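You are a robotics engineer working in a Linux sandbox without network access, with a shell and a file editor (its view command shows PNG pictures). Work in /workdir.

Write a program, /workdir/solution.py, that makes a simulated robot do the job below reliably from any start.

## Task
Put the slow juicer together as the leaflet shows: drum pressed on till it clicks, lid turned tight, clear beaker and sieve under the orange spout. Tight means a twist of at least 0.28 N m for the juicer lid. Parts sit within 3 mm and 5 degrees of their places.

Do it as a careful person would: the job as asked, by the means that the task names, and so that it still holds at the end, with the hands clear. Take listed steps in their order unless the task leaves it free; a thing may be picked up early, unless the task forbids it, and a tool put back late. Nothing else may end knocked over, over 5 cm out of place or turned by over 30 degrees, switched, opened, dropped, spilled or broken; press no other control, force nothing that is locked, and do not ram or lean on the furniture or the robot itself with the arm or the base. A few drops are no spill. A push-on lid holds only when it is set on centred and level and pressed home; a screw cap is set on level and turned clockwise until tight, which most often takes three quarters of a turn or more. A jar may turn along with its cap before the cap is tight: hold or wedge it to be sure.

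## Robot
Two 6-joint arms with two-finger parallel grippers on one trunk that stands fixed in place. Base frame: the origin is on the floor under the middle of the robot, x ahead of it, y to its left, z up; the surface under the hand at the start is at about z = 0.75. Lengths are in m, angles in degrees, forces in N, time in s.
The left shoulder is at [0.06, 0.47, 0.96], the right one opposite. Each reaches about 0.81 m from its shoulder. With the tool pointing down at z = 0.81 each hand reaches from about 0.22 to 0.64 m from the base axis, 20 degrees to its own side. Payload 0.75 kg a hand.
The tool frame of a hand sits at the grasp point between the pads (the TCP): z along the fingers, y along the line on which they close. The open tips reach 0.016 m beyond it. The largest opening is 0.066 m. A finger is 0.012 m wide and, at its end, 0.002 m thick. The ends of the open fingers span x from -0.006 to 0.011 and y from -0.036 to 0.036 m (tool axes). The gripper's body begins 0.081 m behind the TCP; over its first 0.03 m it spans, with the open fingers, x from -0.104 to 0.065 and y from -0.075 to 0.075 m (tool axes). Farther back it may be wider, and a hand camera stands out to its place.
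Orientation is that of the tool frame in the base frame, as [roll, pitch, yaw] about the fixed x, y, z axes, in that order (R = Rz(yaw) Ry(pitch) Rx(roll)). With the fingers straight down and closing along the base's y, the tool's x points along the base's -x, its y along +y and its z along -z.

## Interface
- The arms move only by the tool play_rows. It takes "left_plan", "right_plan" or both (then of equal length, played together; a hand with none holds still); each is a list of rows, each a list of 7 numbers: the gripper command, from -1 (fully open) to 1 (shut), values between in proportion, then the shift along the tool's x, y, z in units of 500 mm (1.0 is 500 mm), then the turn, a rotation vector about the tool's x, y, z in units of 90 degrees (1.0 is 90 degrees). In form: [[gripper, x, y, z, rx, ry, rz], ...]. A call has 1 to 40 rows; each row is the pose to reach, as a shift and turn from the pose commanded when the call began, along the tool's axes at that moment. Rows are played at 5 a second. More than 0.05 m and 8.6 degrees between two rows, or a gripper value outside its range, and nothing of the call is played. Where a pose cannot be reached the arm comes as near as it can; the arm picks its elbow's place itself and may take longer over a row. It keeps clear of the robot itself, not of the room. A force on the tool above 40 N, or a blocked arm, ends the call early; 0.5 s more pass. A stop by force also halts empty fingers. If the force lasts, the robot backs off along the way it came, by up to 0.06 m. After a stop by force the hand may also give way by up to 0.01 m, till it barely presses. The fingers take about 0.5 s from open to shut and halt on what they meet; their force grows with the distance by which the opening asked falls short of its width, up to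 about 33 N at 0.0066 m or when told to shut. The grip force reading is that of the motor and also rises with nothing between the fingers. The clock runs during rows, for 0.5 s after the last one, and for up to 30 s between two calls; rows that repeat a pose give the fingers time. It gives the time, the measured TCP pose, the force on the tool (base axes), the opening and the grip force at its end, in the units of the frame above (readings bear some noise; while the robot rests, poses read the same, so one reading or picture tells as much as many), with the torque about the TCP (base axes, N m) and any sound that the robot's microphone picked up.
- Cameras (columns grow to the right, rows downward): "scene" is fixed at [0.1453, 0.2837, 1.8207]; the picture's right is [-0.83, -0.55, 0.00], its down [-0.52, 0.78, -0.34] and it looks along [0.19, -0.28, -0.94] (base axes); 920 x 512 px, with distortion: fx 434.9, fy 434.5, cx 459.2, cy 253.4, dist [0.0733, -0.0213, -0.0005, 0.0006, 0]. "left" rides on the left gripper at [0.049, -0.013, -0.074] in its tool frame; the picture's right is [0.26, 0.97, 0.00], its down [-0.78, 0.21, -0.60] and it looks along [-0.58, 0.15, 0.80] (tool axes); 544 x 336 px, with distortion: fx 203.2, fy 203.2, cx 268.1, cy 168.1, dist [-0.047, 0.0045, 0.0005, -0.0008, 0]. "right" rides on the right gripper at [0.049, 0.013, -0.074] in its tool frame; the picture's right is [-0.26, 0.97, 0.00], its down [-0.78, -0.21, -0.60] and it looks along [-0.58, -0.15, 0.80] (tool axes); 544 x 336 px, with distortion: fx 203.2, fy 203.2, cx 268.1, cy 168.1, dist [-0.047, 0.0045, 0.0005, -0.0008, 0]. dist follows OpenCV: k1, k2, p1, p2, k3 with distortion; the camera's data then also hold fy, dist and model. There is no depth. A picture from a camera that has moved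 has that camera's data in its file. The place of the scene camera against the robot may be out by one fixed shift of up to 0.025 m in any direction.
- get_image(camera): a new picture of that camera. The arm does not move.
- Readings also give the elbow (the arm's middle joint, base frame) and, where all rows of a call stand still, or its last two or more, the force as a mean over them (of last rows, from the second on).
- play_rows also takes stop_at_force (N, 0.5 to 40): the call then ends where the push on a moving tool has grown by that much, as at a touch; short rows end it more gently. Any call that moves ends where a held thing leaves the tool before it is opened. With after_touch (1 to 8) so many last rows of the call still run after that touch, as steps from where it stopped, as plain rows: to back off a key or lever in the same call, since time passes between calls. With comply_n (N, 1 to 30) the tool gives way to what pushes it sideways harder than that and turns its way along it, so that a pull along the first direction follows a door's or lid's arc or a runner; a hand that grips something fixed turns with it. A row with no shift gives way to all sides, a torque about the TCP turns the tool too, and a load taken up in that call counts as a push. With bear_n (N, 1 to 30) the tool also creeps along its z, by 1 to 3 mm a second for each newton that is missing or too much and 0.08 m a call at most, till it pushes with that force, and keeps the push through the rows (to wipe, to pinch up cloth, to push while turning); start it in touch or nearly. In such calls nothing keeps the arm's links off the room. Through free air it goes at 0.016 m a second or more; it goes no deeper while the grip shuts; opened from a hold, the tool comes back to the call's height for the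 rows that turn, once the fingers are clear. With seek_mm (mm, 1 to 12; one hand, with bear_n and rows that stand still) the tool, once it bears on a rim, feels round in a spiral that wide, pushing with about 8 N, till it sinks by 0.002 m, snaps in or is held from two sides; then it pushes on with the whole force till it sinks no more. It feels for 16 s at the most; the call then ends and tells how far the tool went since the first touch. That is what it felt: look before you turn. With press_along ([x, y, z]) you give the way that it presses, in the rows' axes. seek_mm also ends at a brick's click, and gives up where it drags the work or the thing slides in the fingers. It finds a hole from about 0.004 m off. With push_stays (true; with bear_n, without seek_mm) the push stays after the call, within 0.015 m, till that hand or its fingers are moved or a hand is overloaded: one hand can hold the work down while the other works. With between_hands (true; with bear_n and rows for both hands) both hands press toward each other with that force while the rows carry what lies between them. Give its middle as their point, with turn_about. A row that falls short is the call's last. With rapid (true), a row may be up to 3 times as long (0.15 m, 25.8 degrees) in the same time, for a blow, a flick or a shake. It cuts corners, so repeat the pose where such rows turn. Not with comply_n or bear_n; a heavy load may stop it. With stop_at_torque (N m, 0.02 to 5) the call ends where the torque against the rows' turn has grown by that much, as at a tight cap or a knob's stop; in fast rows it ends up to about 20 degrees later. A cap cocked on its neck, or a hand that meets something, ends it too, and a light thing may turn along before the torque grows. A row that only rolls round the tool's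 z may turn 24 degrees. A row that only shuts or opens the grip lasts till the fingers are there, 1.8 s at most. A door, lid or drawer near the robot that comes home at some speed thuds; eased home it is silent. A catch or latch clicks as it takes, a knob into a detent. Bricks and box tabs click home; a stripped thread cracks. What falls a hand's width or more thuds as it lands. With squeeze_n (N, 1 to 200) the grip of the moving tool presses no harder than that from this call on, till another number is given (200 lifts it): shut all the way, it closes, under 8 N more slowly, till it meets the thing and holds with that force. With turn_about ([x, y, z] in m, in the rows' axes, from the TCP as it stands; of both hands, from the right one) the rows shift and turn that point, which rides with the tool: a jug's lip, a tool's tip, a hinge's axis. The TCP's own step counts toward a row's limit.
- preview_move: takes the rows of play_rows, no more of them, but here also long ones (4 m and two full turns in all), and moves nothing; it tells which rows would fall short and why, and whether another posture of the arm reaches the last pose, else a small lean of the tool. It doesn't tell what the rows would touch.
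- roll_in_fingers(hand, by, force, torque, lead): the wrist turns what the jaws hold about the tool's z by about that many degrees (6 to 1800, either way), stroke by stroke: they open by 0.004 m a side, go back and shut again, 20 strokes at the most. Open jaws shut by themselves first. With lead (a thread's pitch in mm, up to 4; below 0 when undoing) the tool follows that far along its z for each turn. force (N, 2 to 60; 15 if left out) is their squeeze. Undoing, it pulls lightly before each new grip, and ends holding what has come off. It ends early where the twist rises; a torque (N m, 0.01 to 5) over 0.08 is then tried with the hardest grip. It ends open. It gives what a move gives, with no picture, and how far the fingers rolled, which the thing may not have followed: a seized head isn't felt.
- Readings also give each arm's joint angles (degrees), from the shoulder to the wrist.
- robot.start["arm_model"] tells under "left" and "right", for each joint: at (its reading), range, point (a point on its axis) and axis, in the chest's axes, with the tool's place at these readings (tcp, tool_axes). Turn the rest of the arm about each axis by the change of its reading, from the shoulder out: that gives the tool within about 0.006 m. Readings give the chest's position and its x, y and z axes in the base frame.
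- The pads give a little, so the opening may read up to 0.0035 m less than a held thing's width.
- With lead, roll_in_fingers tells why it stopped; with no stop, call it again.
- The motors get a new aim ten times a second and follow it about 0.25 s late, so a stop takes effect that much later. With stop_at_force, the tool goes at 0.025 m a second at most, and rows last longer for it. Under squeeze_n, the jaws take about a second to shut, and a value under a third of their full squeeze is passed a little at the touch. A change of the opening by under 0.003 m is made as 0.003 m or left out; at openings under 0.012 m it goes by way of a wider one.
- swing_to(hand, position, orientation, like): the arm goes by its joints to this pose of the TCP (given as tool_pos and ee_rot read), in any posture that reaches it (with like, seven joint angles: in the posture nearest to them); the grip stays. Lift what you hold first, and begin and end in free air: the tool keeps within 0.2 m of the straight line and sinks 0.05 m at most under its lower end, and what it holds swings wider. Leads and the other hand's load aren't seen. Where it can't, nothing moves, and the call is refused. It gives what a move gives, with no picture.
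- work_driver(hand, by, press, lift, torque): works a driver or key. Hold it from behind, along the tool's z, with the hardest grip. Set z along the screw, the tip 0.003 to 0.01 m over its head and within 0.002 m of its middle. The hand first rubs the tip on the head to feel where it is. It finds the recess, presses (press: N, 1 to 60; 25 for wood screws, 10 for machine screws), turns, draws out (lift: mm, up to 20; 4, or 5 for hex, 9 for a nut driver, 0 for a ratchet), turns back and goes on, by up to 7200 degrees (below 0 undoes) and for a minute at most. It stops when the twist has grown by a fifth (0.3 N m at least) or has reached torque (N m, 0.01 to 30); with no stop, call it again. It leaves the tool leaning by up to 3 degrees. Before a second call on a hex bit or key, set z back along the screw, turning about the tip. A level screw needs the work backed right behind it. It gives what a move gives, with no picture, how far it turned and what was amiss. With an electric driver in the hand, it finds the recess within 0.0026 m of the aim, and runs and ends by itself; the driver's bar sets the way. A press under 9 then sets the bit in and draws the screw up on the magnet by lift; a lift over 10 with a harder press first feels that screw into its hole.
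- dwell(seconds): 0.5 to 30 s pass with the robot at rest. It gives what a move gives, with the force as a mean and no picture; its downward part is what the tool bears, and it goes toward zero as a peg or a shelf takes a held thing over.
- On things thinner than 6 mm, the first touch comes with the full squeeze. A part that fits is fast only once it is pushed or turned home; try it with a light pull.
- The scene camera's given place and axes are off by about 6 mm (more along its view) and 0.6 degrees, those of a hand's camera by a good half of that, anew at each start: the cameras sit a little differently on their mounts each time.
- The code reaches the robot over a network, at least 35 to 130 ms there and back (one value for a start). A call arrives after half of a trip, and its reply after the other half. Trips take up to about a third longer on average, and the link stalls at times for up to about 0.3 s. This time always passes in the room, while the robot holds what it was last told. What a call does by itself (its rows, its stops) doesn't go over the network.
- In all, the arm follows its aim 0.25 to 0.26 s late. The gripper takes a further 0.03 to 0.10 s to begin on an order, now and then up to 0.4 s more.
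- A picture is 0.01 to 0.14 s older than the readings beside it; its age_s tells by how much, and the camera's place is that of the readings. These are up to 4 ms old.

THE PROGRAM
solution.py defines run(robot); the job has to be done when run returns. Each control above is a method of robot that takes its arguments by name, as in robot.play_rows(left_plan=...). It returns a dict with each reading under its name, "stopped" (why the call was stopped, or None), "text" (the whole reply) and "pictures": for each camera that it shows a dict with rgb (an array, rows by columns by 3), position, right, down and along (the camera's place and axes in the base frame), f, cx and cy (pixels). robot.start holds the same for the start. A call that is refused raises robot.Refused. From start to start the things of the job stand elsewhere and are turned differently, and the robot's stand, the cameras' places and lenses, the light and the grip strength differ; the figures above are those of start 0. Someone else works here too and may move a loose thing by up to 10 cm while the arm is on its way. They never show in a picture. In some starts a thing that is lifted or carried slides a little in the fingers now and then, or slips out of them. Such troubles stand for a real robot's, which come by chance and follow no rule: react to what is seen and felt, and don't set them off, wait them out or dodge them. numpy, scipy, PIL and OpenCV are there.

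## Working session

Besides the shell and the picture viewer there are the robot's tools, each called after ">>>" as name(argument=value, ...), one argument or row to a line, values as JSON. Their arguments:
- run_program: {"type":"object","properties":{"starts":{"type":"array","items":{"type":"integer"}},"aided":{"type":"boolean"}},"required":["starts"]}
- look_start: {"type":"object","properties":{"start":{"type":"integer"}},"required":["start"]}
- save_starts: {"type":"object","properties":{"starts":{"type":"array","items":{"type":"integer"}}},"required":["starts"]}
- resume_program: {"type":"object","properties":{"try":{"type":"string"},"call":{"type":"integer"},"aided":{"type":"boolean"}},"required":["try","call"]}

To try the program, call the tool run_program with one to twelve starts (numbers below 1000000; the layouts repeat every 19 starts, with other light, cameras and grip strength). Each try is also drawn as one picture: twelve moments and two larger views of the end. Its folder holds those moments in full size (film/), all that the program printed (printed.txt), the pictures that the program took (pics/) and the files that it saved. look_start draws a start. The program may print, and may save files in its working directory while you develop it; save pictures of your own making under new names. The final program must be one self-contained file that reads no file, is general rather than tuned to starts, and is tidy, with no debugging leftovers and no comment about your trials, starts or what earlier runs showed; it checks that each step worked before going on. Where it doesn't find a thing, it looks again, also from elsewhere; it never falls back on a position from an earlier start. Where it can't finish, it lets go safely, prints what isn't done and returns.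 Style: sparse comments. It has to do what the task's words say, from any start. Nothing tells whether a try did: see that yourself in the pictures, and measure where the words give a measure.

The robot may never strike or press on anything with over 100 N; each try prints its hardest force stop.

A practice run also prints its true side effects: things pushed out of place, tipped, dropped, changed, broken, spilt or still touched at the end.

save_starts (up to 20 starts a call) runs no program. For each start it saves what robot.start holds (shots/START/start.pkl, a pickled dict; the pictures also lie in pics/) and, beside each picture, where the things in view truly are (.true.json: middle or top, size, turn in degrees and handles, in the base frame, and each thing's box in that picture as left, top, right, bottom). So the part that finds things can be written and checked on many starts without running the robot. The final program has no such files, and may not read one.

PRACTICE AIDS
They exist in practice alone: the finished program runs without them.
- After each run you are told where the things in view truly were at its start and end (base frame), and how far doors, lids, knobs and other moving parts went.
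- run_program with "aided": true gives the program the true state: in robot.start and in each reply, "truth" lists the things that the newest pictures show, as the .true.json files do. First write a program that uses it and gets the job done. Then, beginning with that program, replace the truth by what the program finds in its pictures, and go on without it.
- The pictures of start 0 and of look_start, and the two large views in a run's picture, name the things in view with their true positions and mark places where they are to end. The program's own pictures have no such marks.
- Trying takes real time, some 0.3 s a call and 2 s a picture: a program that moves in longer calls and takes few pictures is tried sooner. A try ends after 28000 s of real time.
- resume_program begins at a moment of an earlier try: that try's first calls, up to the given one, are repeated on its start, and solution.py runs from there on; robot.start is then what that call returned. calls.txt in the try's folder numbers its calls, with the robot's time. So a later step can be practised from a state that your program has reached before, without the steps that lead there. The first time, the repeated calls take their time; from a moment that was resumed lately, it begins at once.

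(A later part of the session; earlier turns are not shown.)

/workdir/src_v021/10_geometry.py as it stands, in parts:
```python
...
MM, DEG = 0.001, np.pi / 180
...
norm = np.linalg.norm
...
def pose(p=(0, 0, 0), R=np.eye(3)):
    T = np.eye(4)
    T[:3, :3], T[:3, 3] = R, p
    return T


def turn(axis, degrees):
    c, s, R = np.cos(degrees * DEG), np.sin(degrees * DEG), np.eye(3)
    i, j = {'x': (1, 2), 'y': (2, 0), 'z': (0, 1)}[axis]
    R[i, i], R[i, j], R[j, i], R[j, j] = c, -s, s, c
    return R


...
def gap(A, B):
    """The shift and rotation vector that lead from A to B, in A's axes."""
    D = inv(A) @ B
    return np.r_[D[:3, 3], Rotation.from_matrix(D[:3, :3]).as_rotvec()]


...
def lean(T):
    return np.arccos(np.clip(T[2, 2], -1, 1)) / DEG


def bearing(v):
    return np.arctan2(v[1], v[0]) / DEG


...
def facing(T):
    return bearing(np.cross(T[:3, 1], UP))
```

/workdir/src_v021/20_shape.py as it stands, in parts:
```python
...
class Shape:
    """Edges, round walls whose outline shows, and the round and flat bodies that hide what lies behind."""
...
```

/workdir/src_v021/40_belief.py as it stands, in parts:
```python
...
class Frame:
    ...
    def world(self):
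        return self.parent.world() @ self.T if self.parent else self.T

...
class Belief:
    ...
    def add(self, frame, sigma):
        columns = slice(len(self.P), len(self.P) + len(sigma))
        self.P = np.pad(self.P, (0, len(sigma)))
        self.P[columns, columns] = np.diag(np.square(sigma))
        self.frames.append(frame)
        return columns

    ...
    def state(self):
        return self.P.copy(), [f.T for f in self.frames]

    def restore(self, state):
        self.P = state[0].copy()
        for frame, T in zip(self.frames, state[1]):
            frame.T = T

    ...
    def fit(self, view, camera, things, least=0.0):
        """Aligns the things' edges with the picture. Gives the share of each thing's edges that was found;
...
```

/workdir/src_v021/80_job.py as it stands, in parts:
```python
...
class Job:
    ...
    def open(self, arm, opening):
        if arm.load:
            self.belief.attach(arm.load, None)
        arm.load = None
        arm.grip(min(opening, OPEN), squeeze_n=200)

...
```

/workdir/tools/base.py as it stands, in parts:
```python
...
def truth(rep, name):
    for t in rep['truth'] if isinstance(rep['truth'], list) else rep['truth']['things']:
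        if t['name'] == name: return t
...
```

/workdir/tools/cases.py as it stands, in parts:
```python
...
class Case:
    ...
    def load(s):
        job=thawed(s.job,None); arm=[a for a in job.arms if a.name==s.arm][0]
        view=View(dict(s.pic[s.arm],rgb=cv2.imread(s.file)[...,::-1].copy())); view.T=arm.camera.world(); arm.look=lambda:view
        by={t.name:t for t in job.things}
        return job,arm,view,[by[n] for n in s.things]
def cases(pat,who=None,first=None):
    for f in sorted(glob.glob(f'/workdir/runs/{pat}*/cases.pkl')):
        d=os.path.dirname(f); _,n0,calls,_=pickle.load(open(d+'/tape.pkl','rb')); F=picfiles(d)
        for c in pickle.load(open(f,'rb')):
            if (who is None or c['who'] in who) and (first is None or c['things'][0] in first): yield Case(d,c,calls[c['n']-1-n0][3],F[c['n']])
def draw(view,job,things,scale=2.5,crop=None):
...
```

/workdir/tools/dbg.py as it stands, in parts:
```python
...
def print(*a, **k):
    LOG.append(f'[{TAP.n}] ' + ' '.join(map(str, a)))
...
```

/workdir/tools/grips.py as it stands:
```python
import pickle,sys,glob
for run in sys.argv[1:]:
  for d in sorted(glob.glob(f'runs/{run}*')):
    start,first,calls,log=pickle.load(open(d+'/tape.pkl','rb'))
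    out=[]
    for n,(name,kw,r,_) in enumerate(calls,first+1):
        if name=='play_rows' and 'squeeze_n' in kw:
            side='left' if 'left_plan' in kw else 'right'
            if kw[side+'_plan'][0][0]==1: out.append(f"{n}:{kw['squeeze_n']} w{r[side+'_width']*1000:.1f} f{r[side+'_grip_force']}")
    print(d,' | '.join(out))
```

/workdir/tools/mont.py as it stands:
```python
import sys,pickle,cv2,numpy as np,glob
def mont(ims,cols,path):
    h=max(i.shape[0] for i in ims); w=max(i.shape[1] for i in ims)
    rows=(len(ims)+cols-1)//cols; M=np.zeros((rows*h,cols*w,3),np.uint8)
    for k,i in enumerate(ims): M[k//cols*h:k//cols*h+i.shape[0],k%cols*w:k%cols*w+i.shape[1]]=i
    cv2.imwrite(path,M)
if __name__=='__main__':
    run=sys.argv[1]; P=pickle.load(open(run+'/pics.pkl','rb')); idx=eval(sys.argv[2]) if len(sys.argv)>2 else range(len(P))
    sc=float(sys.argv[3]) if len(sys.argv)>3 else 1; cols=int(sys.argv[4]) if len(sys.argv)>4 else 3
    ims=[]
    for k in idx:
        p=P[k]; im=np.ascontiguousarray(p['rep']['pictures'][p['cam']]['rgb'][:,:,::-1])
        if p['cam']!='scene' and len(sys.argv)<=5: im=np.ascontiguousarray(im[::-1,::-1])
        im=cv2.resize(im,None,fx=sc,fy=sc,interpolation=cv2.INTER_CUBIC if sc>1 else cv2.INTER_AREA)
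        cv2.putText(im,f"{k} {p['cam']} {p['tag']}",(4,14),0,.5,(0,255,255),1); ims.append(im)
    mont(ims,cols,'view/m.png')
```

```bash
cd /workdir; awk '/before sieve/,/before drum/' runs/022_start43/log.txt | cut -c1-170 | head -150
```

```text
[113] == [113] before sieve  cpu 22
[113]   choose sieve left [2.7, 20.0, 0.0, -50.0, -50.0]
[113]   choose sieve right [inf, 20.0, 0.0, 130.0, 130.0]
[114]      move r 19 by [-174.3, -370.5, 233.8] miss [-0.0, 0.6, 1.6] F [-2.1, -0.5, -1.1] w 66.0 
[115]      move l 11 by [120.0, -128.5, -234.9] miss [-0.6, -2.9, 0.1] F [-2.1, -0.4, 0.0] w 66.0 
[116]    fit sieve 0.84 d1.2
[116]    fit sieve 0.84 d1.2
[117]      move l 5 by [12.7, -10.1, -52.4] miss [-0.4, 1.4, -0.9] F [-2.5, 1.5, -0.7] w 66.0 
[118]    fit sieve 0.85 d0.7
[118]    fit sieve 0.85 d0.7
[119]      move l 1 by [1.7, -1.9, -1.9] miss [-0.4, 0.8, 0.0] F [1.1, -0.5, -2.4] w 66.0 
[120]      move l 4 by [4.2, -4.6, -14.6] miss [0.3, 0.0, 1.0] F [0.8, 0.3, -1.9] w 66.0 
[121]   held 56.8
[122]      move l 5 by [-0.6, -0.3, 24.8] miss [1.5, 0.1, 0.4] F [1.2, -0.8, 0.1] w 56.8 
[123]    fit sieve 0.85 d0.1
[123]    fit sieve 0.85 d0.1
[124]      move l 18 by [17.3, -211.5, 76.7] miss [-1.5, 0.8, -1.0] F [0.3, 0.0, -1.5] w 56.8  off [-5.3, 6.8, 51.9]
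[125]    fit sieve 0.84 d0.1; base 0.72 d0.6; clear  0.63 d0.7
[125]    fit sieve 0.84 d0.1; base 0.72 d0.6; clear  0.63 d0.7
[125]     watch sieve belief [-5.2, 6.7, 51.2] 0.3 true [-4.6, 6.0, 51.0] 1 yaw -6.0
[126]      move l 4 by [6.1, -5.7, -21.2] miss [1.5, -1.0, -0.0] F [2.0, -1.8, -0.8] w 56.8  off [1.4, -1.3, 30.1]
[127]    fit sieve 0.85 d0.0; base 0.71 d0.4; clear  0.62 d0.2
[127]    fit sieve 0.85 d0.1; base 0.72 d0.4; clear  0.62 d0.2
[127]     watch sieve belief [1.4, -1.4, 30.2] 0.3 true [1.7, -1.7, 30.0] 0 yaw -6.0
[128]      move l 2 by [-1.4, 1.1, -4.1] miss [0.5, 0.4, -0.4] F [-1.3, 0.8, -1.1] w 56.8  off [0.5, 0.4, 25.6]
[129]      move l 2 by [-0.4, -0.3, -5.3] miss [-0.8, 1.7, -1.5] F [-1.1, 0.2, -2.0] w 56.8  off [-0.8, 2.1, 18.8]
[130]      move l 2 by [0.9, -1.7, -3.8] miss [0.6, -0.9, 0.9] F [2.6, -3.0, -0.3] w 56.8  off [0.4, -1.1, 15.9]
[131]    fit sieve 0.84 d0.1; base 0.70 d0.8; clear  0.67 d0.7
[131]    fit sieve 0.84 d0.2; base 0.70 d0.8; clear  0.66 d0.7
[131]     watch sieve belief [0.9, -0.8, 15.5] 0.2 true [0.7, -1.6, 16.0] 0 yaw -6.0
[132]      move l 1 by [-0.9, 0.6, -1.5] miss [0.0, 1.2, -2.4] F [0.4, -0.5, -1.3] w 56.8  off [0.0, 1.4, 11.6]
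[133]      move l 1 by [-0.0, -1.2, 2.4] miss [2.0, -0.6, 1.0] F [4.7, -4.7, -0.8] w 56.8  off [2.0, -1.0, 15.1]
[134]      move l 1 by [-2.0, 0.6, -1.0] miss [-0.3, 1.1, -0.7] F [-0.4, -0.7, -1.0] w 56.8  off [-0.2, 1.3, 13.3]
[135]      move l 1 by [0.3, -1.1, 0.7] miss [1.2, -0.2, 1.1] F [1.1, -1.2, -1.6] w 56.8  off [1.2, -0.4, 15.2]
[136]      move l 3 by [-1.1, 0.2, -6.0] miss [0.7, 0.6, 0.4] F [0.4, 0.0, -1.8] w 56.8  off [0.8, 0.6, 9.6]
[137]      move l 3 by [-0.6, -0.5, -6.5] miss [2.4, -1.1, 2.5] F [3.2, -3.0, 0.4] w 56.8  off [2.4, -1.7, 5.6]
[138]      move l 3 by [-2.3, 1.2, -8.5] miss [2.3, -1.4, 6.6] F [-0.2, 0.2, 3.1] w 56.4  off [2.4, -1.9, 3.7]
[139]      move l 3 by [-2.3, 1.4, -6.6] miss [2.4, -1.5, 6.6] F [-1.6, 2.1, 2.6] w 56.3  off [2.5, -2.1, 3.7]
[140]      move l 2 by [-2.6, 1.4, 5.1] miss [1.2, -0.1, 1.1] F [4.2, -3.1, -0.5] w 56.3  off [1.3, -0.3, 9.9]
[141]    fit sieve 0.78 d1.3; base 0.72 d0.5; clear  0.69 d0.5
[141]    fit sieve 0.84 d2.3; base 0.72 d0.5; clear  0.69 d0.5
[141]     watch sieve belief [1.7, -2.6, 10.2] 5.7 true [1.6, -2.7, 7.0] 5 yaw -8.0
[142]      move l 5 by [-0.9, -1.7, -2.0] miss [0.6, 0.7, 0.2] F [0.6, 0.4, -0.1] w 56.3  off [0.6, 0.7, 7.9]
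[143]      move l 1 by [-0.6, -0.7, -0.2] miss [-0.0, 0.8, -0.6] F [-0.2, -0.4, -1.7] w 56.3  off [0.0, 0.8, 7.1]
[144]      move l 1 by [0.0, -0.8, 0.6] miss [0.2, 0.6, -0.3] F [2.3, -1.7, -1.0] w 56.3  off [0.2, 0.5, 7.5]
[145]      move l 2 by [-0.1, -0.5, -5.2] miss [1.1, -0.7, 3.8] F [-0.9, 0.6, 0.7] w 56.3  off [1.2, -1.1, 6.1]
[146]      move l 4 by [-1.0, 0.7, -9.0] miss [2.3, -2.4, 7.3] F [-1.6, 1.4, 2.4] w 56.2  off [2.4, -3.5, 4.4]
[147]      move l 3 by [-2.3, 2.4, -6.9] miss [1.6, -1.0, 6.3] F [-2.3, 1.0, 3.1] w 56.2  off [1.7, -1.7, 3.8]
[148]      move l 2 by [-0.5, 0.9, 5.0] miss [-1.3, 0.4, 0.7] F [0.2, -0.6, -1.1] w 56.2  off [0.0, 0.3, 9.4]
[149]    fit sieve 0.76 d1.5; base 0.79 d0.7; clear  0.70 d0.7
[149]    fit sieve 0.82 d2.6; base 0.78 d0.7; clear  0.70 d0.7
[149]     watch sieve belief [1.1, -1.4, 9.5] 5.7 true [1.7, -1.7, 6.0] 5 yaw -9.0
[150]      move l 5 by [1.3, -2.8, -1.4] miss [1.0, 0.1, 1.0] F [2.7, -2.3, -1.2] w 56.2  off [2.4, -0.4, 8.9]
[151]      move l 1 by [-1.0, 0.0, -1.1] miss [-0.8, 0.7, -0.3] F [-1.6, 2.5, -2.0] w 56.2  off [0.6, 0.7, 7.5]
[152]      move l 1 by [0.7, -0.7, 0.3] miss [0.2, -0.7, 1.0] F [1.6, -1.1, -1.5] w 56.2  off [1.3, -0.9, 8.7]
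[153]      move l 1 by [-0.2, 0.7, -1.0] miss [0.2, -0.1, 1.8] F [-1.3, 0.7, -0.8] w 56.2  off [1.5, -0.4, 9.6]
[154]      move l 3 by [-0.1, 0.2, -6.3] miss [-0.4, -0.3, 2.8] F [-0.3, -0.2, 1.3] w 56.2  off [1.0, -0.5, 6.1]
[155]      move l 4 by [0.5, 0.3, -9.0] miss [2.0, -0.7, 7.3] F [-4.3, 3.9, 3.5] w 56.1  off [3.7, -1.7, 4.4]
[156]      move l 3 by [-2.0, 0.7, -6.9] miss [1.7, -1.5, 7.2] F [-2.2, 2.9, 3.9] w 56.1  off [3.2, -2.5, 4.7]
[157]      move l 3 by [-4.5, 1.5, 5.0] miss [0.3, 0.4, -1.0] F [0.3, -1.9, -1.7] w 56.1  off [-1.0, 0.6, 8.7]
[158]    fit sieve 0.84 d1.0; base 0.76 d0.2; clear  0.63 d0.2
[158]    fit sieve 0.86 d1.7; base 0.76 d0.2; clear  0.63 d0.2
[158]     watch sieve belief [-0.8, -0.1, 9.3] 2.6 true [-0.3, -1.5, 7.0] 3 yaw -9.0
[159]      move l 3 by [-0.1, -1.6, -0.6] miss [0.4, 0.8, 0.1] F [-0.2, 0.3, -0.9] w 56.1  off [-0.7, 0.9, 8.9]
[160]      move l 1 by [-0.5, -0.8, -0.1] miss [0.1, -0.6, 0.4] F [1.7, -1.4, -0.2] w 56.1  off [-1.4, -0.7, 9.1]
[161]      move l 3 by [0.0, 0.7, -6.1] miss [0.9, -1.4, 2.9] F [0.3, -1.1, 1.1] w 56.1  off [-0.5, -1.7, 5.9]
[162]      move l 4 by [-0.8, 1.4, -8.9] miss [1.5, -1.9, 8.2] F [-1.9, 3.0, 3.8] w 56.0  off [0.3, -2.6, 5.2]
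[163]      move l 3 by [-1.5, 1.9, -7.0] miss [1.0, -0.9, 6.4] F [-3.8, 5.0, 3.2] w 56.0  off [-0.1, -1.3, 4.6]
[164]      move l 2 by [0.1, 2.1, 5.0] miss [0.6, 1.0, -1.0] F [-0.6, 1.4, -1.4] w 56.0  off [0.8, 2.2, 8.6]
[165]    fit sieve 0.76 d1.7; base 0.79 d0.5; clear  0.67 d0.5
[165]    fit sieve 0.84 d3.4; base 0.79 d0.5; clear  0.67 d0.5
[165]     watch sieve belief [2.7, -1.1, 8.4] 6.4 true [2.8, -0.8, 4.0] 6 yaw -11.0
[166]      move l 6 by [-0.1, -1.9, 0.8] miss [0.7, 0.7, 0.4] F [-2.7, 2.3, -1.5] w 56.0  off [0.7, 1.8, 9.0]
[167]      move l 1 by [-0.7, -0.7, -0.4] miss [0.9, 0.4, 0.4] F [-2.1, 2.4, -1.2] w 56.0  off [1.0, 1.4, 9.0]
[168]      move l 1 by [-0.9, -0.4, -0.4] miss [0.7, 0.9, 0.3] F [-4.1, 4.1, -1.8] w 56.0  off [0.8, 2.1, 8.9]
[169]      move l 1 by [-0.7, -0.9, -0.3] miss [-0.3, -0.1, 0.8] F [-4.8, 5.2, -1.3] w 56.0  off [-0.2, 1.2, 9.4]
[170]      move l 3 by [0.3, 0.1, -6.2] miss [1.5, -0.8, 3.4] F [-2.0, 2.2, 1.5] w 56.0  off [1.7, 0.1, 6.6]
[171]      move l 4 by [-1.4, 0.8, -9.6] miss [3.6, -1.8, 7.9] F [-1.4, 2.2, 4.7] w 55.9  off [4.0, -1.6, 4.9]
[172]      move l 3 by [-3.6, 1.8, -7.0] miss [2.7, -1.0, 6.6] F [1.4, 0.1, 3.3] w 55.9  off [3.1, -0.5, 4.5]
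[173]      move l 2 by [-2.8, -1.5, 5.1] miss [-1.1, -0.1, -0.3] F [-1.8, 3.2, -1.6] w 55.9  off [-1.3, -1.2, 9.3]
[174]    fit sieve 0.81 d1.6; base 0.78 d0.2; clear  0.59 d0.3
[174]    fit sieve 0.84 d2.1; base 0.77 d0.2; clear  0.60 d0.3
[174]     watch sieve belief [-0.6, -2.2, 10.0] 2.8 true [0.6, -2.6, 7.0] 4 yaw -11.0
[175]      move l 3 by [1.2, -0.8, -1.4] miss [-1.6, 0.0, 0.7] F [-0.3, 0.6, 0.5] w 55.9  off [-1.7, -1.1, 9.3]
[176]      move l 1 by [1.6, -0.1, -0.7] miss [-0.3, -0.5, -0.7] F [0.1, -0.1, -0.3] w 55.9  off [-0.4, -1.8, 7.9]
[177]      move l 2 by [0.3, 0.5, -5.4] miss [0.8, -2.9, 3.9] F [3.8, -3.1, 2.6] w 55.9  off [0.4, -4.7, 6.3]
[178]      move l 4 by [-0.8, 2.9, -9.4] miss [1.8, -2.7, 8.6] F [-3.4, 3.1, 2.8] w 55.9  off [1.8, -5.0, 5.6]
[179]      move l 3 by [-1.8, 2.7, -7.0] miss [1.5, -2.5, 6.7] F [-0.7, 0.8, 4.5] w 55.9  off [1.5, -4.7, 5.3]
[179] Sieve: it catches on its way down.
[180]      move l 6 by [-0.1, 0.1, 30.0] miss [1.3, -0.9, -1.6] F [4.2, -3.2, -1.0] w 55.9  off [2.8, -5.8, 33.7]
[181]      move l 23 by [-28.5, 314.0, -57.1] miss [2.1, -2.7, -0.4] F [0.4, -0.3, -1.4] w 55.9 
[182]      move l 6 by [-2.0, 3.3, -26.5] miss [0.1, -0.6, 0.9] F [0.4, 0.4, -1.5] w 55.9 
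[184]      move l 6 by [1.4, -2.5, 33.3] miss [0.2, 0.4, 1.5] F [-0.5, 0.6, 0.4] w 65.9 
[184]   recovered
[185]      move l 7 by [-38.6, -5.3, 164.7] miss [-2.1, -1.4, -0.7] F [1.2, -0.3, -0.8] w 65.9 
[186]    fit left t 0.74 d0.5
[187]      move l 6 by [-52.0, 36.8, -55.4] miss [1.4, -2.7, 1.0] F [2.3, -1.9, -0.1] w 65.9 
[188]    fit left t 0.79 d0.7
[189]      move l 13 by [15.7, -15.4, -2.7] miss [1.8, 1.1, 1.3] F [2.4, -0.2, 1.5] w 65.9 
[190]    fit left t 0.76 d1.0
[190]   survey: missing []
[190]   SOUGHT sieve [396.7, 413.3, 754.0] 0 true ([0.389, 0.411, 0.769], [0.754, 0.785], -55.0, 0)
[190]   choose sieve left [2.8, 20.0, 0.0, 20.0, -50.0]
[190]   choose sieve right [inf, 20.0, 0.0, 130.0, 130.0]
[191]      move l 15 by [44.5, -11.1, -79.5] miss [-3.4, 2.3, -1.3] F [-2.4, 1.0, -1.2] w 65.9 
[192]      move l 1 by [3.3, -2.6, 1.4] miss [0.1, -1.2, -0.7] F [1.2, -1.5, -1.2] w 65.9 
[193]    fit sieve 0.81 d1.0
[193]    fit sieve 0.81 d1.1
[194]      move l 5 by [18.1, 10.3, -50.7] miss [0.1, -0.4, -0.2] F [1.1, -0.8, -1.6] w 65.9 
[195]    fit sieve 0.81 d0.4
[195]    fit sieve 0.81 d0.4
[196]      move l 1 by [1.1, 0.8, -2.6] miss [0.9, 1.7, 0.1] F [1.4, 0.6, -2.5] w 65.9 
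[197]      move l 1 by [-0.9, -1.7, -0.1] miss [-0.6, 0.5, -0.5] F [-0.8, -0.8, -2.1] w 65.9 
[198]      move l 4 by [6.0, 2.3, -13.8] miss [-2.0, 0.4, -0.9] F [0.3, 0.2, -1.5] w 65.9 
[199]      move l 1 by [2.0, -0.4, 0.9] miss [0.0, -0.5, 0.7] F [0.6, 0.4, 0.1] w 65.9 
[200]   held 55.8
[201]      move l 5 by [-0.6, -1.7, 24.4] miss [0.8, -0.3, 0.6] F [2.3, -0.4, -1.5] w 55.8 
[202]    fit sieve 0.84 d1.0
[202]    fit sieve 0.84 d1.0
[203]      move l 22 by [21.4, -305.8, 81.3] miss [-1.3, 1.6, 0.9] F [-1.7, 2.8, -0.4] w 55.8  off [-5.2, 7.3, 53.8]
[204]    fit sieve 0.83 d0.2; base 0.76 d0.7; clear  0.63 d0.7
[204]    fit sieve 0.84 d0.4; base 0.76 d0.8; clear  0.63 d0.7
[204]     watch sieve belief [-5.3, 7.9, 53.6] 0.4 true [-4.5, 7.0, 54.0] 1 yaw -41.0
[205]      move l 5 by [6.9, -7.1, -23.4] miss [-1.3, 0.7, -1.2] F [-2.9, 2.2, -0.7] w 55.8  off [-1.2, 0.8, 28.8]
[206]    fit sieve 0.84 d0.2; base 0.74 d0.4; clear  0.65 d0.4
[206]    fit sieve 0.84 d0.3; base 0.74 d0.4; clear  0.65 d0.3
[206]     watch sieve belief [-1.0, 0.4, 28.9] 0.1 true [-0.2, -0.5, 29.0] 0 yaw -41.0
[207]      move l 1 by [1.1, -0.3, -2.9] miss [1.2, 1.4, -1.4] F [-0.5, 1.9, -1.2] w 55.8  off [1.3, 1.4, 24.6]
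[208]      move l 1 by [-1.2, -1.4, 1.4] miss [1.3, -0.3, 0.7] F [2.8, -3.8, 1.0] w 55.8  off [1.3, -0.4, 26.7]
[209]      move l 1 by [-1.3, 0.3, -0.7] miss [1.5, -0.2, -0.5] F [3.7, -3.3, -0.2] w 55.8  off [1.5, -0.6, 25.5]
[210]      move l 2 by [-1.4, 0.2, -5.2] miss [-0.3, 0.8, -2.1] F [-0.6, 1.3, -1.1] w 55.8  off [-0.3, 1.0, 18.1]
[211]      move l 2 by [0.4, -0.7, -3.1] miss [0.3, 0.8, -0.3] F [-0.4, -0.5, -1.0] w 55.8  off [0.3, 0.9, 14.7]
[212]    fit sieve 0.84 d0.2; base 0.73 d0.2; clear  0.68 d0.2
[212]    fit sieve 0.84 d0.3; base 0.73 d0.2; clear  0.67 d0.2
[212]     watch sieve belief [0.3, 0.6, 14.5] 0.1 true [0.8, -0.6, 15.0] 1 yaw -41.0
[213]      move l 3 by [-0.1, -0.4, -8.7] miss [-0.3, 0.3, -0.7] F [3.2, -3.6, -1.4] w 55.8  off [-0.3, 0.5, 5.1]
[214]      move l 3 by [0.5, -0.3, -8.1] miss [-0.0, -0.9, 2.1] F [-2.2, 1.2, -0.4] w 55.8  off [-0.1, -1.1, -0.9]
[214]   lowered sieve belief [-0.1, -1.1, -0.9] 0.2 true [0.7, -1.6, 0.0] 0 yaw -41.0
[216]      move l 6 by [-8.0, 8.1, 31.4] miss [0.2, 0.2, -0.8] F [1.6, -0.9, -0.8] w 65.8 
[218]    fit sieve 0.87 d1.0; base 0.77 d0.3; clear  0.64 d0.4; black  0.18 d0.3
[218]    fit sieve 0.87 d1.1; base 0.78 d0.6; clear  0.64 d0.6; black  0.18 d0.5
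[218]    fit sieve 0.87 d1.1; base 0.78 d0.6; clear  0.64 d0.6; black  0.18 d0.6
[218]   SEATED sieve belief [-0.1, -0.6, -0.6] 0.2 true [0.7, -1.6, 0.0] 0 yaw -41.0
[218] == [218] before drum  cpu 32
```

```bash
cd /workdir; awk '/before seal/,/before cage/' runs/022_start40/log.txt | cut -c1-170 | head -60; cat tools/pm.py
```

```text
[184] == [184] before seal  cpu 54
[184]   choose seal left [0.7, 10.0, 0.0, -30.0, -50.0]
[184]   choose seal right [inf, 5.0, 0.0, 130.0, 50.0]
[185]      move r 21 by [-143.9, -487.7, 159.0] miss [-0.4, 1.6, -0.7] F [0.1, 1.0, -0.6] w 65.9 
[186]      move l 13 by [107.5, -231.4, -256.6] miss [-0.1, 0.6, 0.6] F [0.0, 0.9, -1.2] w 65.9 
[187]    fit seal 0.90 d1.4
[187]    fit seal 0.91 d1.4
[188]      move l 5 by [7.0, -6.4, -58.1] miss [0.1, 0.3, -0.1] F [-0.8, 1.0, 0.5] w 51.9 
[189]    fit seal 0.92 d0.7
[189]    fit seal 0.92 d0.8
[190]      move l 1 by [-0.2, -0.2, -2.6] miss [0.4, -0.7, -0.1] F [0.3, 0.3, -0.8] w 51.9 
[191]      move l 3 by [1.3, -1.0, -13.5] miss [0.4, 0.1, -0.1] F [0.2, 0.6, -1.2] w 51.9 
[192]   held 28.1
[193]      move l 5 by [0.8, 0.9, 25.2] miss [0.1, 0.0, 0.5] F [1.0, -0.9, -1.2] w 28.1 
[194]    fit seal 0.45 d2.3
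[194]    fit seal 0.58 d10.3
[195]      move l 21 by [24.1, -240.4, 152.7] miss [-1.3, -0.6, -0.7] F [1.0, -2.7, -0.3] w 28.1 
[196]    fit seal 0.59 d0.6; base 0.79 d0.9; clear  0.46 d1.3; black  0.20 d1.0; sieve 0.76 d1.2; drum 0.68 d1.1
[196]    fit seal 0.59 d1.5; base 0.78 d0.9; clear  0.46 d1.3; black  0.16 d1.0; sieve 0.76 d1.2; drum 0.68 d1.1
[196]     watch seal belief [-9.1, 11.0, 68.0] 0.6 true [-14.1, 14.0, 73.0] 8 yaw -27.0
[197]      move l 5 by [9.6, -10.1, -24.1] miss [-0.5, -0.5, 2.8] F [-2.0, 3.3, -1.5] w 28.1  off [-0.5, -0.6, 46.8]
[198]    fit seal 0.60 d0.4; base 0.68 d0.4; clear  0.40 d0.5; black  0.38 d0.5; sieve 0.72 d0.5; drum 0.62 d0.5
[198]    fit seal 0.61 d1.2; base 0.68 d0.4; clear  0.40 d0.5; black  0.38 d0.5; sieve 0.72 d0.5; drum 0.62 d0.5
[198]     watch seal belief [-0.6, -0.4, 46.4] 0.4 true [-4.8, 3.3, 52.0] 7 yaw -26.0
[199]      move l 2 by [0.8, 0.4, -6.4] miss [-0.7, 0.5, -1.3] F [-4.2, 6.5, -2.0] w 28.1  off [-0.9, 0.5, 38.7]
[200]      move l 3 by [0.9, -0.5, -6.3] miss [-0.1, -0.6, -1.9] F [4.1, -6.5, 0.2] w 28.1  off [-0.2, -0.7, 30.5]
[201]      move l 2 by [0.1, 0.6, -4.4] miss [-0.1, -0.3, 1.7] F [-5.4, 7.8, -3.4] w 28.1  off [-0.2, -0.4, 27.8]
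[202]    fit seal 0.61 d0.2; base 0.67 d0.2; clear  0.41 d0.2; black  0.05 d0.3; sieve 0.70 d0.2; drum 0.65 d0.2
[202]    fit seal 0.61 d0.7; base 0.67 d0.2; clear  0.41 d0.2; black  0.05 d0.3; sieve 0.70 d0.2; drum 0.65 d0.2
[202]     watch seal belief [-0.2, -0.4, 27.6] 0.3 true [-4.8, 3.3, 34.0] 7 yaw -27.0
[203]      move l 1 by [0.2, 0.2, -2.5] miss [0.8, -1.4, 1.2] F [5.4, -7.5, 1.2] w 28.1  off [0.7, -1.7, 26.3]
[204]      move l 1 by [-0.8, 1.4, -1.2] miss [-0.3, -0.4, -3.3] F [8.6, -11.4, 0.4] w 28.1  off [-0.4, -0.4, 21.8]
[205]      move l 1 by [0.3, 0.4, 3.3] miss [0.3, -1.0, 0.6] F [5.7, -8.8, 1.5] w 28.1  off [0.3, -1.3, 25.7]
[206]      move l 1 by [-0.3, 1.0, -0.6] miss [0.7, 0.7, 0.7] F [-5.2, 6.8, -2.4] w 28.1  off [0.8, 0.8, 25.6]
[207]      move l 3 by [-0.6, -0.7, -6.6] miss [-0.5, 0.2, -1.4] F [-1.3, 1.1, -2.3] w 28.1  off [-0.6, 0.2, 17.7]
[208]      move l 2 by [0.5, -0.2, -5.1] miss [0.2, -1.1, -0.4] F [7.2, -10.3, 0.7] w 28.1  off [0.2, -1.3, 12.3]
[209]    call 209 says stopped in row 6 (left hand): the held thing left the tool; the commanded pose is now the measured one | stopped in row 6 (left hand): the held thi
[209] Seal: it slipped out of the fingers.
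[211]      move l 11 by [-9.5, 11.2, 60.0] miss [-1.8, -1.8, -3.5] F [5.4, -8.9, 2.4] w 38.2 
[211]   recovered
[212]      move l 20 by [-140.6, 478.9, 152.5] miss [1.8, -1.6, 0.7] F [1.0, 0.4, -0.2] w 38.2 
[214]      move r 18 by [125.2, 459.0, -125.7] miss [-1.3, 3.0, -0.7] F [0.4, 0.1, -0.5] w 65.9 
[215]    fit seal 0.88 d0.4; base 0.84 d0.4; clear  0.42 d0.3; black  0.70 d0.9; sieve 0.61 d0.3; drum 0.72 d0.2
[215]    fit seal 0.88 d0.6; base 0.84 d0.4; clear  0.42 d0.3; black  0.70 d0.9; sieve 0.61 d0.3; drum 0.72 d0.2
[215]    fit seal 0.88 d0.6; base 0.84 d0.4; clear  0.42 d0.3; black  0.71 d0.9; sieve 0.61 d0.3; drum 0.72 d0.2
[215]   SEATED seal belief [0.1, -0.2, -0.1] 0.2 true [0.0, 0.0, -0.0] 0 yaw -28.0
[215] == [215] before cage  cpu 58
"""pm.py RUN "calls" scale cols [crop x0,y0,x1,y1]: montage of a run's pictures"""
import cv2,glob,sys,numpy as np
sys.path.insert(0,'/workdir/tools')
from mont import mont
def rundir(r): return glob.glob(f'/workdir/runs/{r}*')[0]
def picfiles(run):
    calls=[int(l.split()[0]) for l in open(run+'/calls.txt') if 'get_image' in l]
    fs=sorted([f for f in glob.glob(run+'/pics/*.png') if not f.split('/')[-1].startswith('000')],key=lambda f:int(f.split('/')[-1].split('_')[0]))
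    return dict(zip(calls[::-1],fs[::-1]))
if __name__=='__main__':
  run=rundir(sys.argv[1]); ims=[]; F=picfiles(run)
  sc=float(sys.argv[3]) if len(sys.argv)>3 else 1; cols=int(sys.argv[4]) if len(sys.argv)>4 else 3
  for k in eval(sys.argv[2]):
    if k in F:
        f=F[k]; im=cv2.imread(f)
        if 'scene' not in f: im=im[::-1,::-1].copy()
        if len(sys.argv)>5: x0,y0,x1,y1=eval(sys.argv[5]); im=im[y0:y1,x0:x1]
        im=(255*(im/255.)**.8).astype(np.uint8)
        im=cv2.resize(im,None,fx=sc,fy=sc,interpolation=cv2.INTER_CUBIC if sc>1 else cv2.INTER_AREA); cv2.putText(im,f'{k} '+f.split('_')[-1][:-4],(4,14),0,.5,(0,255,255),1); ims.append(im)
  mont(ims,cols,'/workdir/view/m.png')
```

```bash
cd /workdir; cat > tools/catches.py <<'E'
"""catches.py PAT: watches per lowering, by part"""
import glob,sys,re,collections
S=collections.defaultdict(list)
for pat in sys.argv[1:]:
  for f in sorted(glob.glob(f'/workdir/runs/{pat}*/log.txt')):
    n=0
    for l in open(f):
        if ' held ' in l: n=0
        if ' watch ' in l: n+=1; part=re.search(r'watch (.*?) belief',l); part=part and part.group(1)
        if ' lowered ' in l: S[part].append(n)
        if 'catches' in l: S[part].append(-n)
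for k,v in S.items(): print(k.ljust(13),v)
E
python3 tools/catches.py 017 018 019 020 022; python3 tools/pm.py 022_start40 "[189,194,196,202,215]" 2 3 "(150,60,400,260)"
```

```text
clear beaker  [2, 2, 2, 2, 2, 2, 2, 2, 2, 2, 2, 2, 2, 2, 2, 2]
black beaker  [2, 2, 2, 2, 3, 3, 2, 2, 2, 7, 2, 2, 2, 3, 2, 2]
sieve         [3, 3, 3, 6, 3, 3, 3, 3, 6, 3, 3, 3, 3, 3, -8, 3, 3]
drum          [3, 3, 3, 3, 3, 3, 3, 3, 3, 3, 3, 3, 3, 3, 3, 3]
seal          [4, 4, 4, 4, 4, 4, 4, 4, 4, 4, 4, 4, 4, 4]
cage          [4, 4, 4, 4, 4, 4, 4, 4, 4, 4, 4, 4, 4, 4, 4]
strainer      [4, 7, 4, 4, 4, 4, 4, 4, 4, 4, 4, 4, 4, 4, 4]
auger         [3, 3, 3, 3, 3, 3, 3, 3, 3, 3, 3, 3, 3, 3, 3, 3]
lid           [3, 3, 3, 3, 3, 3, 3, 3, 3, 3, 3, 3, 3, 3, 3]
feed cone     [2, 3, 2, 3, 2, 2, 2, 2, 2, 2, 2, 3, 2, 2, 2]
pusher        [3, 3, 3, 3, 3, 3, 3, 3, 3, 3, 3, 3, 3, 3, 3, 3, 3]
```

View /workdir/view/m.png

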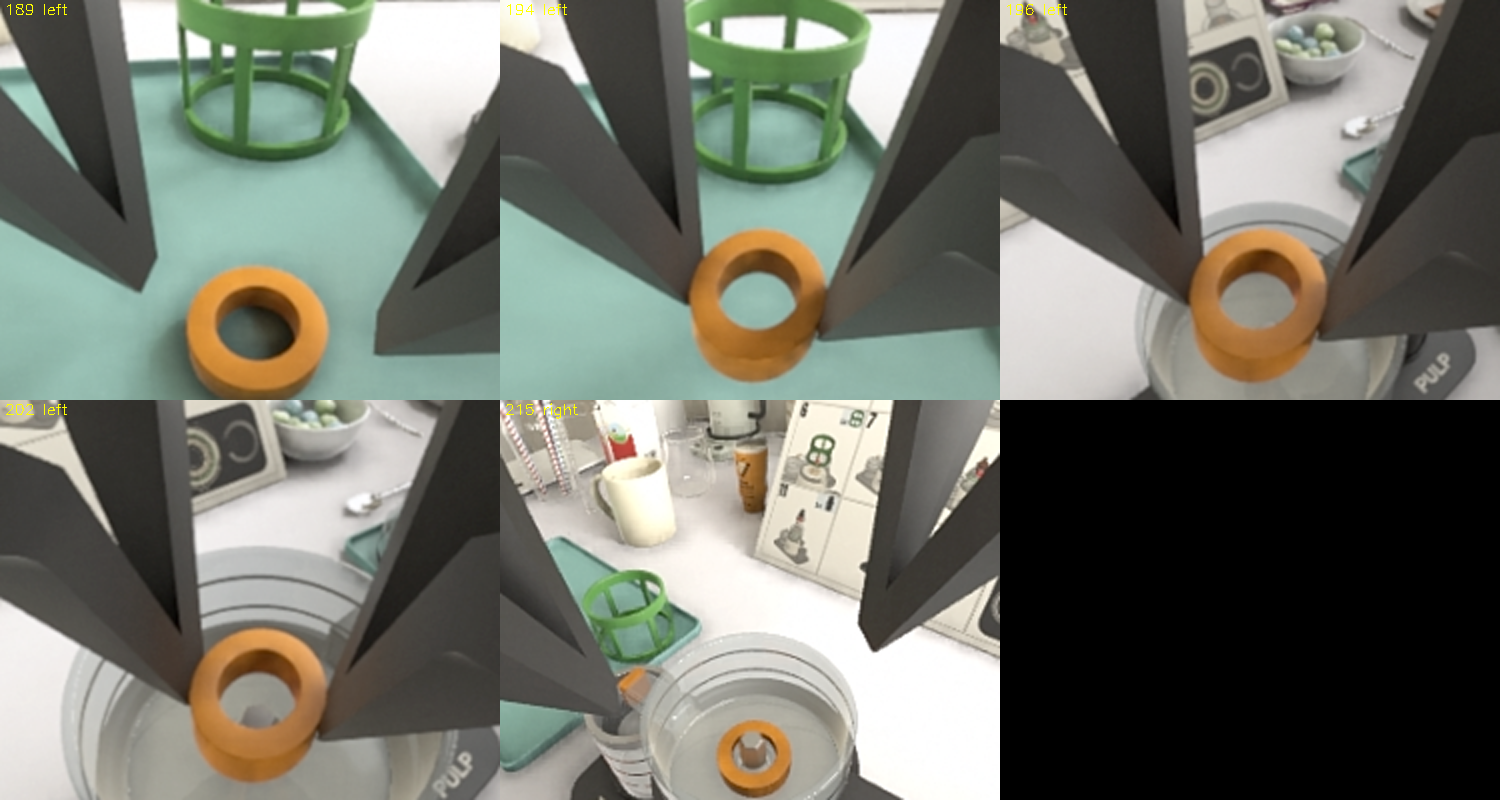

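```bash
cd /workdir; python3 tools/grips.py 019 | cut -c1-260; grep -h "watch seal" runs/019*/log.txt | awk 'NR%4==3' | cut -c1-130; grep -n "squeeze\|opening" src_v018/80_job.py | head -20; cat tools/cases.py
```

```text
runs/019_start29 68:200 w56.0 f32.7 | 98:200 w57.8 f33.1 | 121:200 w57.5 f33.1 | 151:200 w1.7 f33.3 | 188:5 w26.7 f3.5 | 216:200 w2.9 f32.5 | 250:200 w3.1 f33.2 | 313:200 w12.7 f32.7 | 345:200 w44.9 f32.9 | 371:200 w44.8 f32.4 | 393:9 w59.8 f5.9 | 428:200 w26.
runs/019_start30 71:200 w57.3 f32.8 | 96:200 w57.3 f33.1 | 120:200 w56.3 f32.9 | 147:200 w2.6 f32.9 | 179:5 w25.6 f4.0 | 190:5 w26.9 f3.5 | 225:200 w1.0 f33.2 | 235:200 w1.0 f33.1 | 244:200 w1.0 f32.6 | 256:200 w1.0 f33.0 | 269:200 w1.3 f32.6 | 286:200 w2.6 f3
runs/019_start31 89:200 w57.8 f32.7 | 114:200 w57.4 f33.4 | 138:200 w57.0 f33.1 | 189:200 w1.5 f33.2 | 227:5 w27.4 f3.5 | 264:200 w3.0 f33.0 | 297:200 w3.8 f32.8 | 335:200 w12.9 f32.4 | 366:200 w12.5 f33.3 | 397:200 w44.8 f33.0 | 424:200 w44.5 f33.3 | 446:9 w5
runs/019_start32 94:200 w57.7 f33.6 | 120:200 w57.4 f32.9 | 157:200 w57.1 f33.3 | 187:200 w1.4 f32.7 | 227:5 w27.3 f4.1 | 263:200 w3.2 f32.8 | 295:200 w3.5 f33.0 | 333:200 w12.8 f33.5 | 363:200 w44.9 f32.8 | 390:200 w44.7 f32.7 | 412:9 w60.0 f6.7 | 442:200 w26
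runs/019_start33 86:200 w57.3 f33.4 | 112:200 w56.2 f33.2 | 146:200 w56.6 f32.8 | 173:200 w1.6 f32.4 | 221:5 w26.9 f4.0 | 252:200 w2.3 f32.9 | 285:200 w3.9 f32.8 | 305:200 w3.1 f32.8 | 339:200 w12.9 f33.1 | 371:200 w44.9 f32.8 | 396:200 w44.5 f33.4 | 421:9 w60
runs/019_start34 
runs/019_start35 87:200 w56.6 f33.4 | 110:200 w57.0 f32.6 | 135:200 w57.0 f33.2 | 162:200 w1.9 f32.8 | 199:5 w25.5 f4.7 | 208:5 w25.2 f4.5 | 217:5 w25.2 f4.6 | 227:5 w25.2 f4.5 | 236:5 w25.2 f4.5 | 245:5 w25.5 f4.6
runs/019_start36 81:200 w57.6 f33.2 | 106:200 w57.8 f33.0 | 134:200 w57.4 f33.4 | 160:200 w1.6 f32.8 | 195:5 w27.2 f3.3 | 223:200 w2.8 f32.5 | 253:200 w4.0 f33.2 | 289:200 w12.8 f33.0 | 320:200 w44.6 f32.7 | 342:200 w44.8 f33.1 | 369:200 w45.2 f32.6 | 393:9 w6
runs/019_start37 91:200 w56.8 f33.5 | 121:200 w57.1 f33.1 | 147:200 w57.8 f33.3 | 195:200 w2.6 f33.1 | 227:5 w28.1 f3.0 | 258:200 w3.0 f33.3 | 291:200 w4.0 f33.0 | 325:200 w12.5 f32.5 | 359:200 w44.9 f33.3 | 382:200 w44.6 f33.4 | 406:9 w59.7 f7.2 | 431:200 w26
runs/019_start38 68:200 w56.8 f33.7 | 94:200 w56.6 f32.7 | 155:200 w56.8 f32.9 | 184:200 w2.7 f33.0 | 219:5 w27.3 f3.9 | 251:200 w2.1 f33.1 | 283:200 w4.1 f32.8 | 317:200 w12.7 f32.9 | 348:200 w44.5 f33.1 | 375:200 w44.8 f32.8 | 399:9 w60.8 f7.4 | 428:200 w26.
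[200]     watch seal belief [0.2, -0.2, 24.8] 0.3 true [-8.9, 6.2, 33.0] 6 yaw 24.0
[201]     watch seal belief [-0.7, 0.5, 24.1] 0.2 true [-1.8, 3.1, 27.0] 5 yaw -26.0
[239]     watch seal belief [0.2, -0.3, 26.1] 1.0 true [-6.8, 3.5, 34.0] 15 yaw -26.0
[238]     watch seal belief [0.1, -2.1, 24.7] 0.4 true [-3.0, 0.2, 29.0] 8 yaw -24.0
[232]     watch seal belief [0.8, 0.4, 24.3] 0.5 true [1.0, 1.0, 26.0] 3 yaw -44.0
[206]     watch seal belief [2.8, -2.3, 21.0] 5.6 true [0.2, 2.0, 27.0] 2 yaw -28.0
[238]     watch seal belief [1.0, -0.0, 26.9] 0.3 true [-2.9, 2.1, 32.0] 7 yaw -23.0
[230]     watch seal belief [0.5, -0.8, 20.2] 0.8 true [-4.9, 1.3, 27.0] 16 yaw -23.0
134:        self.use(arm).opening = OPEN
175:        self.use(arm).opening = OPEN
191:        arm.opening = 24 * MM
236:        costs, cloud = [], hand_cloud(part.opening)
266:        arm.grip(0, 6 if part.squeeze > 10 else 14, squeeze_n=part.squeeze)
272:    def open(self, arm, opening):
275:        arm.grip(opening, squeeze_n=200)
294:        arm.opening = OPEN
297:        arm.opening = part.opening
395:        arm.opening = OPEN
444:            if not arm.load and arm.opening < OPEN:
445:                arm.grip(min(arm.width + 20 * MM, OPEN), squeeze_n=200)
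"""load see() cases with the current src"""
import glob,pickle,sys,cv2,os
os.environ.setdefault('OMP_NUM_THREADS','1')
sys.path.insert(0,'/workdir/tools')
from pm import picfiles
G={'__name__':'sol'}
exec(''.join(open(f).read() for f in sorted(glob.glob('/workdir/src/*.py'))),G)
_d=open('/workdir/tools/dbg.py').read()
exec('import pickle,zlib\n'+_d[_d.index('def mm('):_d.index('def checkpoint')],G)
globals().update({k:v for k,v in G.items() if not k.startswith('__')})
np.set_printoptions(precision=2,suppress=True,linewidth=200)
class Case:
    def __init__(s,d,c,pics,F): s.__dict__.update(c); s.d=d; s.tag=d.split('start')[-1]; s.pic=pics; s.file=F
    def load(s):
        job=thawed(s.job,None); arm=[a for a in job.arms if a.name==s.arm][0]
        view=View(dict(s.pic[s.arm],rgb=cv2.imread(s.file)[...,::-1].copy())); view.T=arm.camera.world(); arm.look=lambda:view
        by={t.name:t for t in job.things}
        return job,arm,view,[by[n] for n in s.things]
def cases(pat,who=None,first=None):
    for f in sorted(glob.glob(f'/workdir/runs/{pat}*/cases.pkl')):
        d=os.path.dirname(f); _,n0,calls,_=pickle.load(open(d+'/tape.pkl','rb')); F=picfiles(d)
        for c in pickle.load(open(f,'rb')):
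            if (who is None or c['who'] in who) and (first is None or c['things'][0] in first): yield Case(d,c,calls[c['n']-1-n0][3],F[c['n']])
def draw(view,job,things,scale=2.5,crop=None):
    im=cv2.resize((255*(view.rgb[...,::-1]/255.)**.8).astype(np.uint8),None,fx=scale,fy=scale,interpolation=cv2.INTER_CUBIC); B=job.belief.bodies()
    for k,t in enumerate(things):
        for p in view.trace(t.shape,t.world(),B)[2]: cv2.circle(im,tuple(((p+.5)*scale-.5).round().astype(int)),1,[(0,0,255),(0,255,255),(255,0,0),(255,0,255)][min(k,1)],-1)
    if crop:
        c=(view.project(apply(things[0].world(),things[0].shape.middle))*scale).astype(int); h=int(crop*scale)
        im=cv2.copyMakeBorder(im,h,h,h,h,0)[c[1]:c[1]+2*h,c[0]:c[0]+2*h]
    return im[::-1,::-1].copy()
```

```bash
cd /workdir; cat > tools/oval.py <<'E'
from cases import *
import itertools
def oval(ax,ay,bx,by):
    def el(a,b,z):
        t=(np.arange(48)+.5)/48*2*np.pi; T=np.c_[-a*np.sin(t),b*np.cos(t),0*t]
        return np.c_[a*np.cos(t),b*np.sin(t),z+0*t],T/norm(T,axis=1,keepdims=True),np.zeros((48,3)),0
    r=min(ax,ay)
    return Shape([el(ax,ay,9.9),el(bx,by,9.9),el(ax,ay,.8),el(bx,by,.8)],[],[[(max(bx,by)+.2,0),(max(bx,by)+.2,9.3),(r-.2,9.3),(r-.2,0)]])
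seen=set(); ims=[]
for c in cases('02[02]',['watch'],['seal']):
    if len(c.things)>1 or c.d in seen: continue
    seen.add(c.d)
    job,arm,view,things=c.load(); seal=things[0]
    seal.T=pose(seal.T[:3,3],seal.T[:3,:3]@turn('z',facing(arm.pose)-bearing(seal.world()[:3,0])))
    st=job.belief.state(); w=arm.width/MM
    def score(p):
        job.belief.restore(st); seal.shape=oval(*p); return job.belief.fit(view,arm.camera,[seal])[0]
    p=np.array([19,w/2,11.3,10.1*w/34]); best=score(p)
    for h in (1,.5,.25):
        for _ in range(2):
            for k in range(4):
                for s in (h,-h):
                    q=p.copy(); q[k]+=s; v=score(q)
                    if v>best: p,best=q,v
    before=st[1][job.belief.frames.index(seal)]; score(p)
    t=c.truth.get('seal')
    print(c.d[-11:],'w',w,'p',p,round(best,2),'moved',gap(before,seal.T)/np.r_[[MM]*3,[DEG]*3],'tilt',round(lean(seal.world()),1),'true',t and t['tilt'])
    ims.append(draw(view,job,[seal],4,50))
from mont import mont
mont(ims,3,'/workdir/view/m.png')
E
cd tools; python3 oval.py
```

```text
020_start34 w 28.5 p [17.5  14.5  10.8   8.97] 0.91 moved [ 2.7   0.35 -0.72 -0.14  0.61  0.59] tilt 0.3 true 1
020_start35 w 27.799999999999997 p [17.5  14.9  11.05  9.26] 0.85 moved [ 2.37  0.69 -2.06 -0.01  0.1  -0.73] tilt 0.2 true 0
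022_start39 w 28.2 p [17.5  14.6  11.05  8.88] 0.89 moved [ 1.22  0.45 -1.22 -0.55  0.74 -0.6 ] tilt 0.8 true 0
022_start40 w 28.099999999999998 p [16.5  13.8  10.3   8.35] 0.85 moved [ 0.15  0.45  1.35  0.36 -0.74 -1.17] tilt 1.0 true 0
022_start43 w 29.0 p [17.75 14.75 10.8   9.11] 0.91 moved [ 1.87  1.46 -0.98 -0.53  1.38  0.15] tilt 1.1 true 0
022_start44 w 27.3 p [18.   13.9  11.3   8.61] 0.9 moved [ 0.96 -0.1  -0.11 -0.14  2.26  0.64] tilt 1.9 true 0
```

View /workdir/view/m.png

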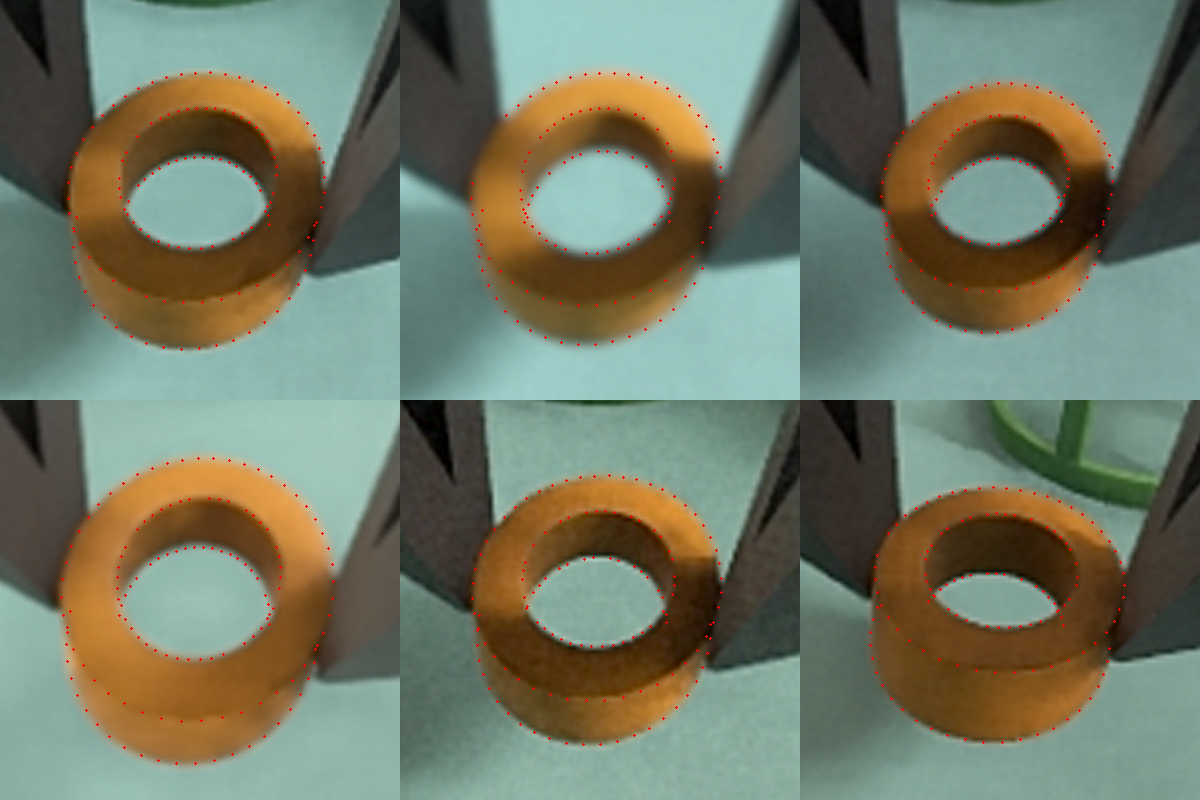

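```bash
cd /workdir; grep get_image runs/021_start44/calls.txt | awk '{printf $1" "}'; python3 tools/pm.py 021_start44 "range(235,345)" .7 6 "(100,40,450,300)"
```

```text
3 5 7 9 12 14 16 18 20 22 29 31 33 35 37 39 41 43 45 47 49 54 56 59 61 63 65 73 75 79 89 92 94 103 105 109 116 119 121 125 127 129 134 144 151 160 170 172 174 180 182 184 191 199 202 211 213 222 224 226 231 237 242 244 246 248 257 259 261 267 275 284 286 291 293 303 305 307 315 318 325 327 329 334 336 338 346 355 362 371 373 375 380 382 384 393 402 404 406 413 415 417 423 433 435 457 466 468 477 479 483 490 492 494 504 506 508 515 525 
```

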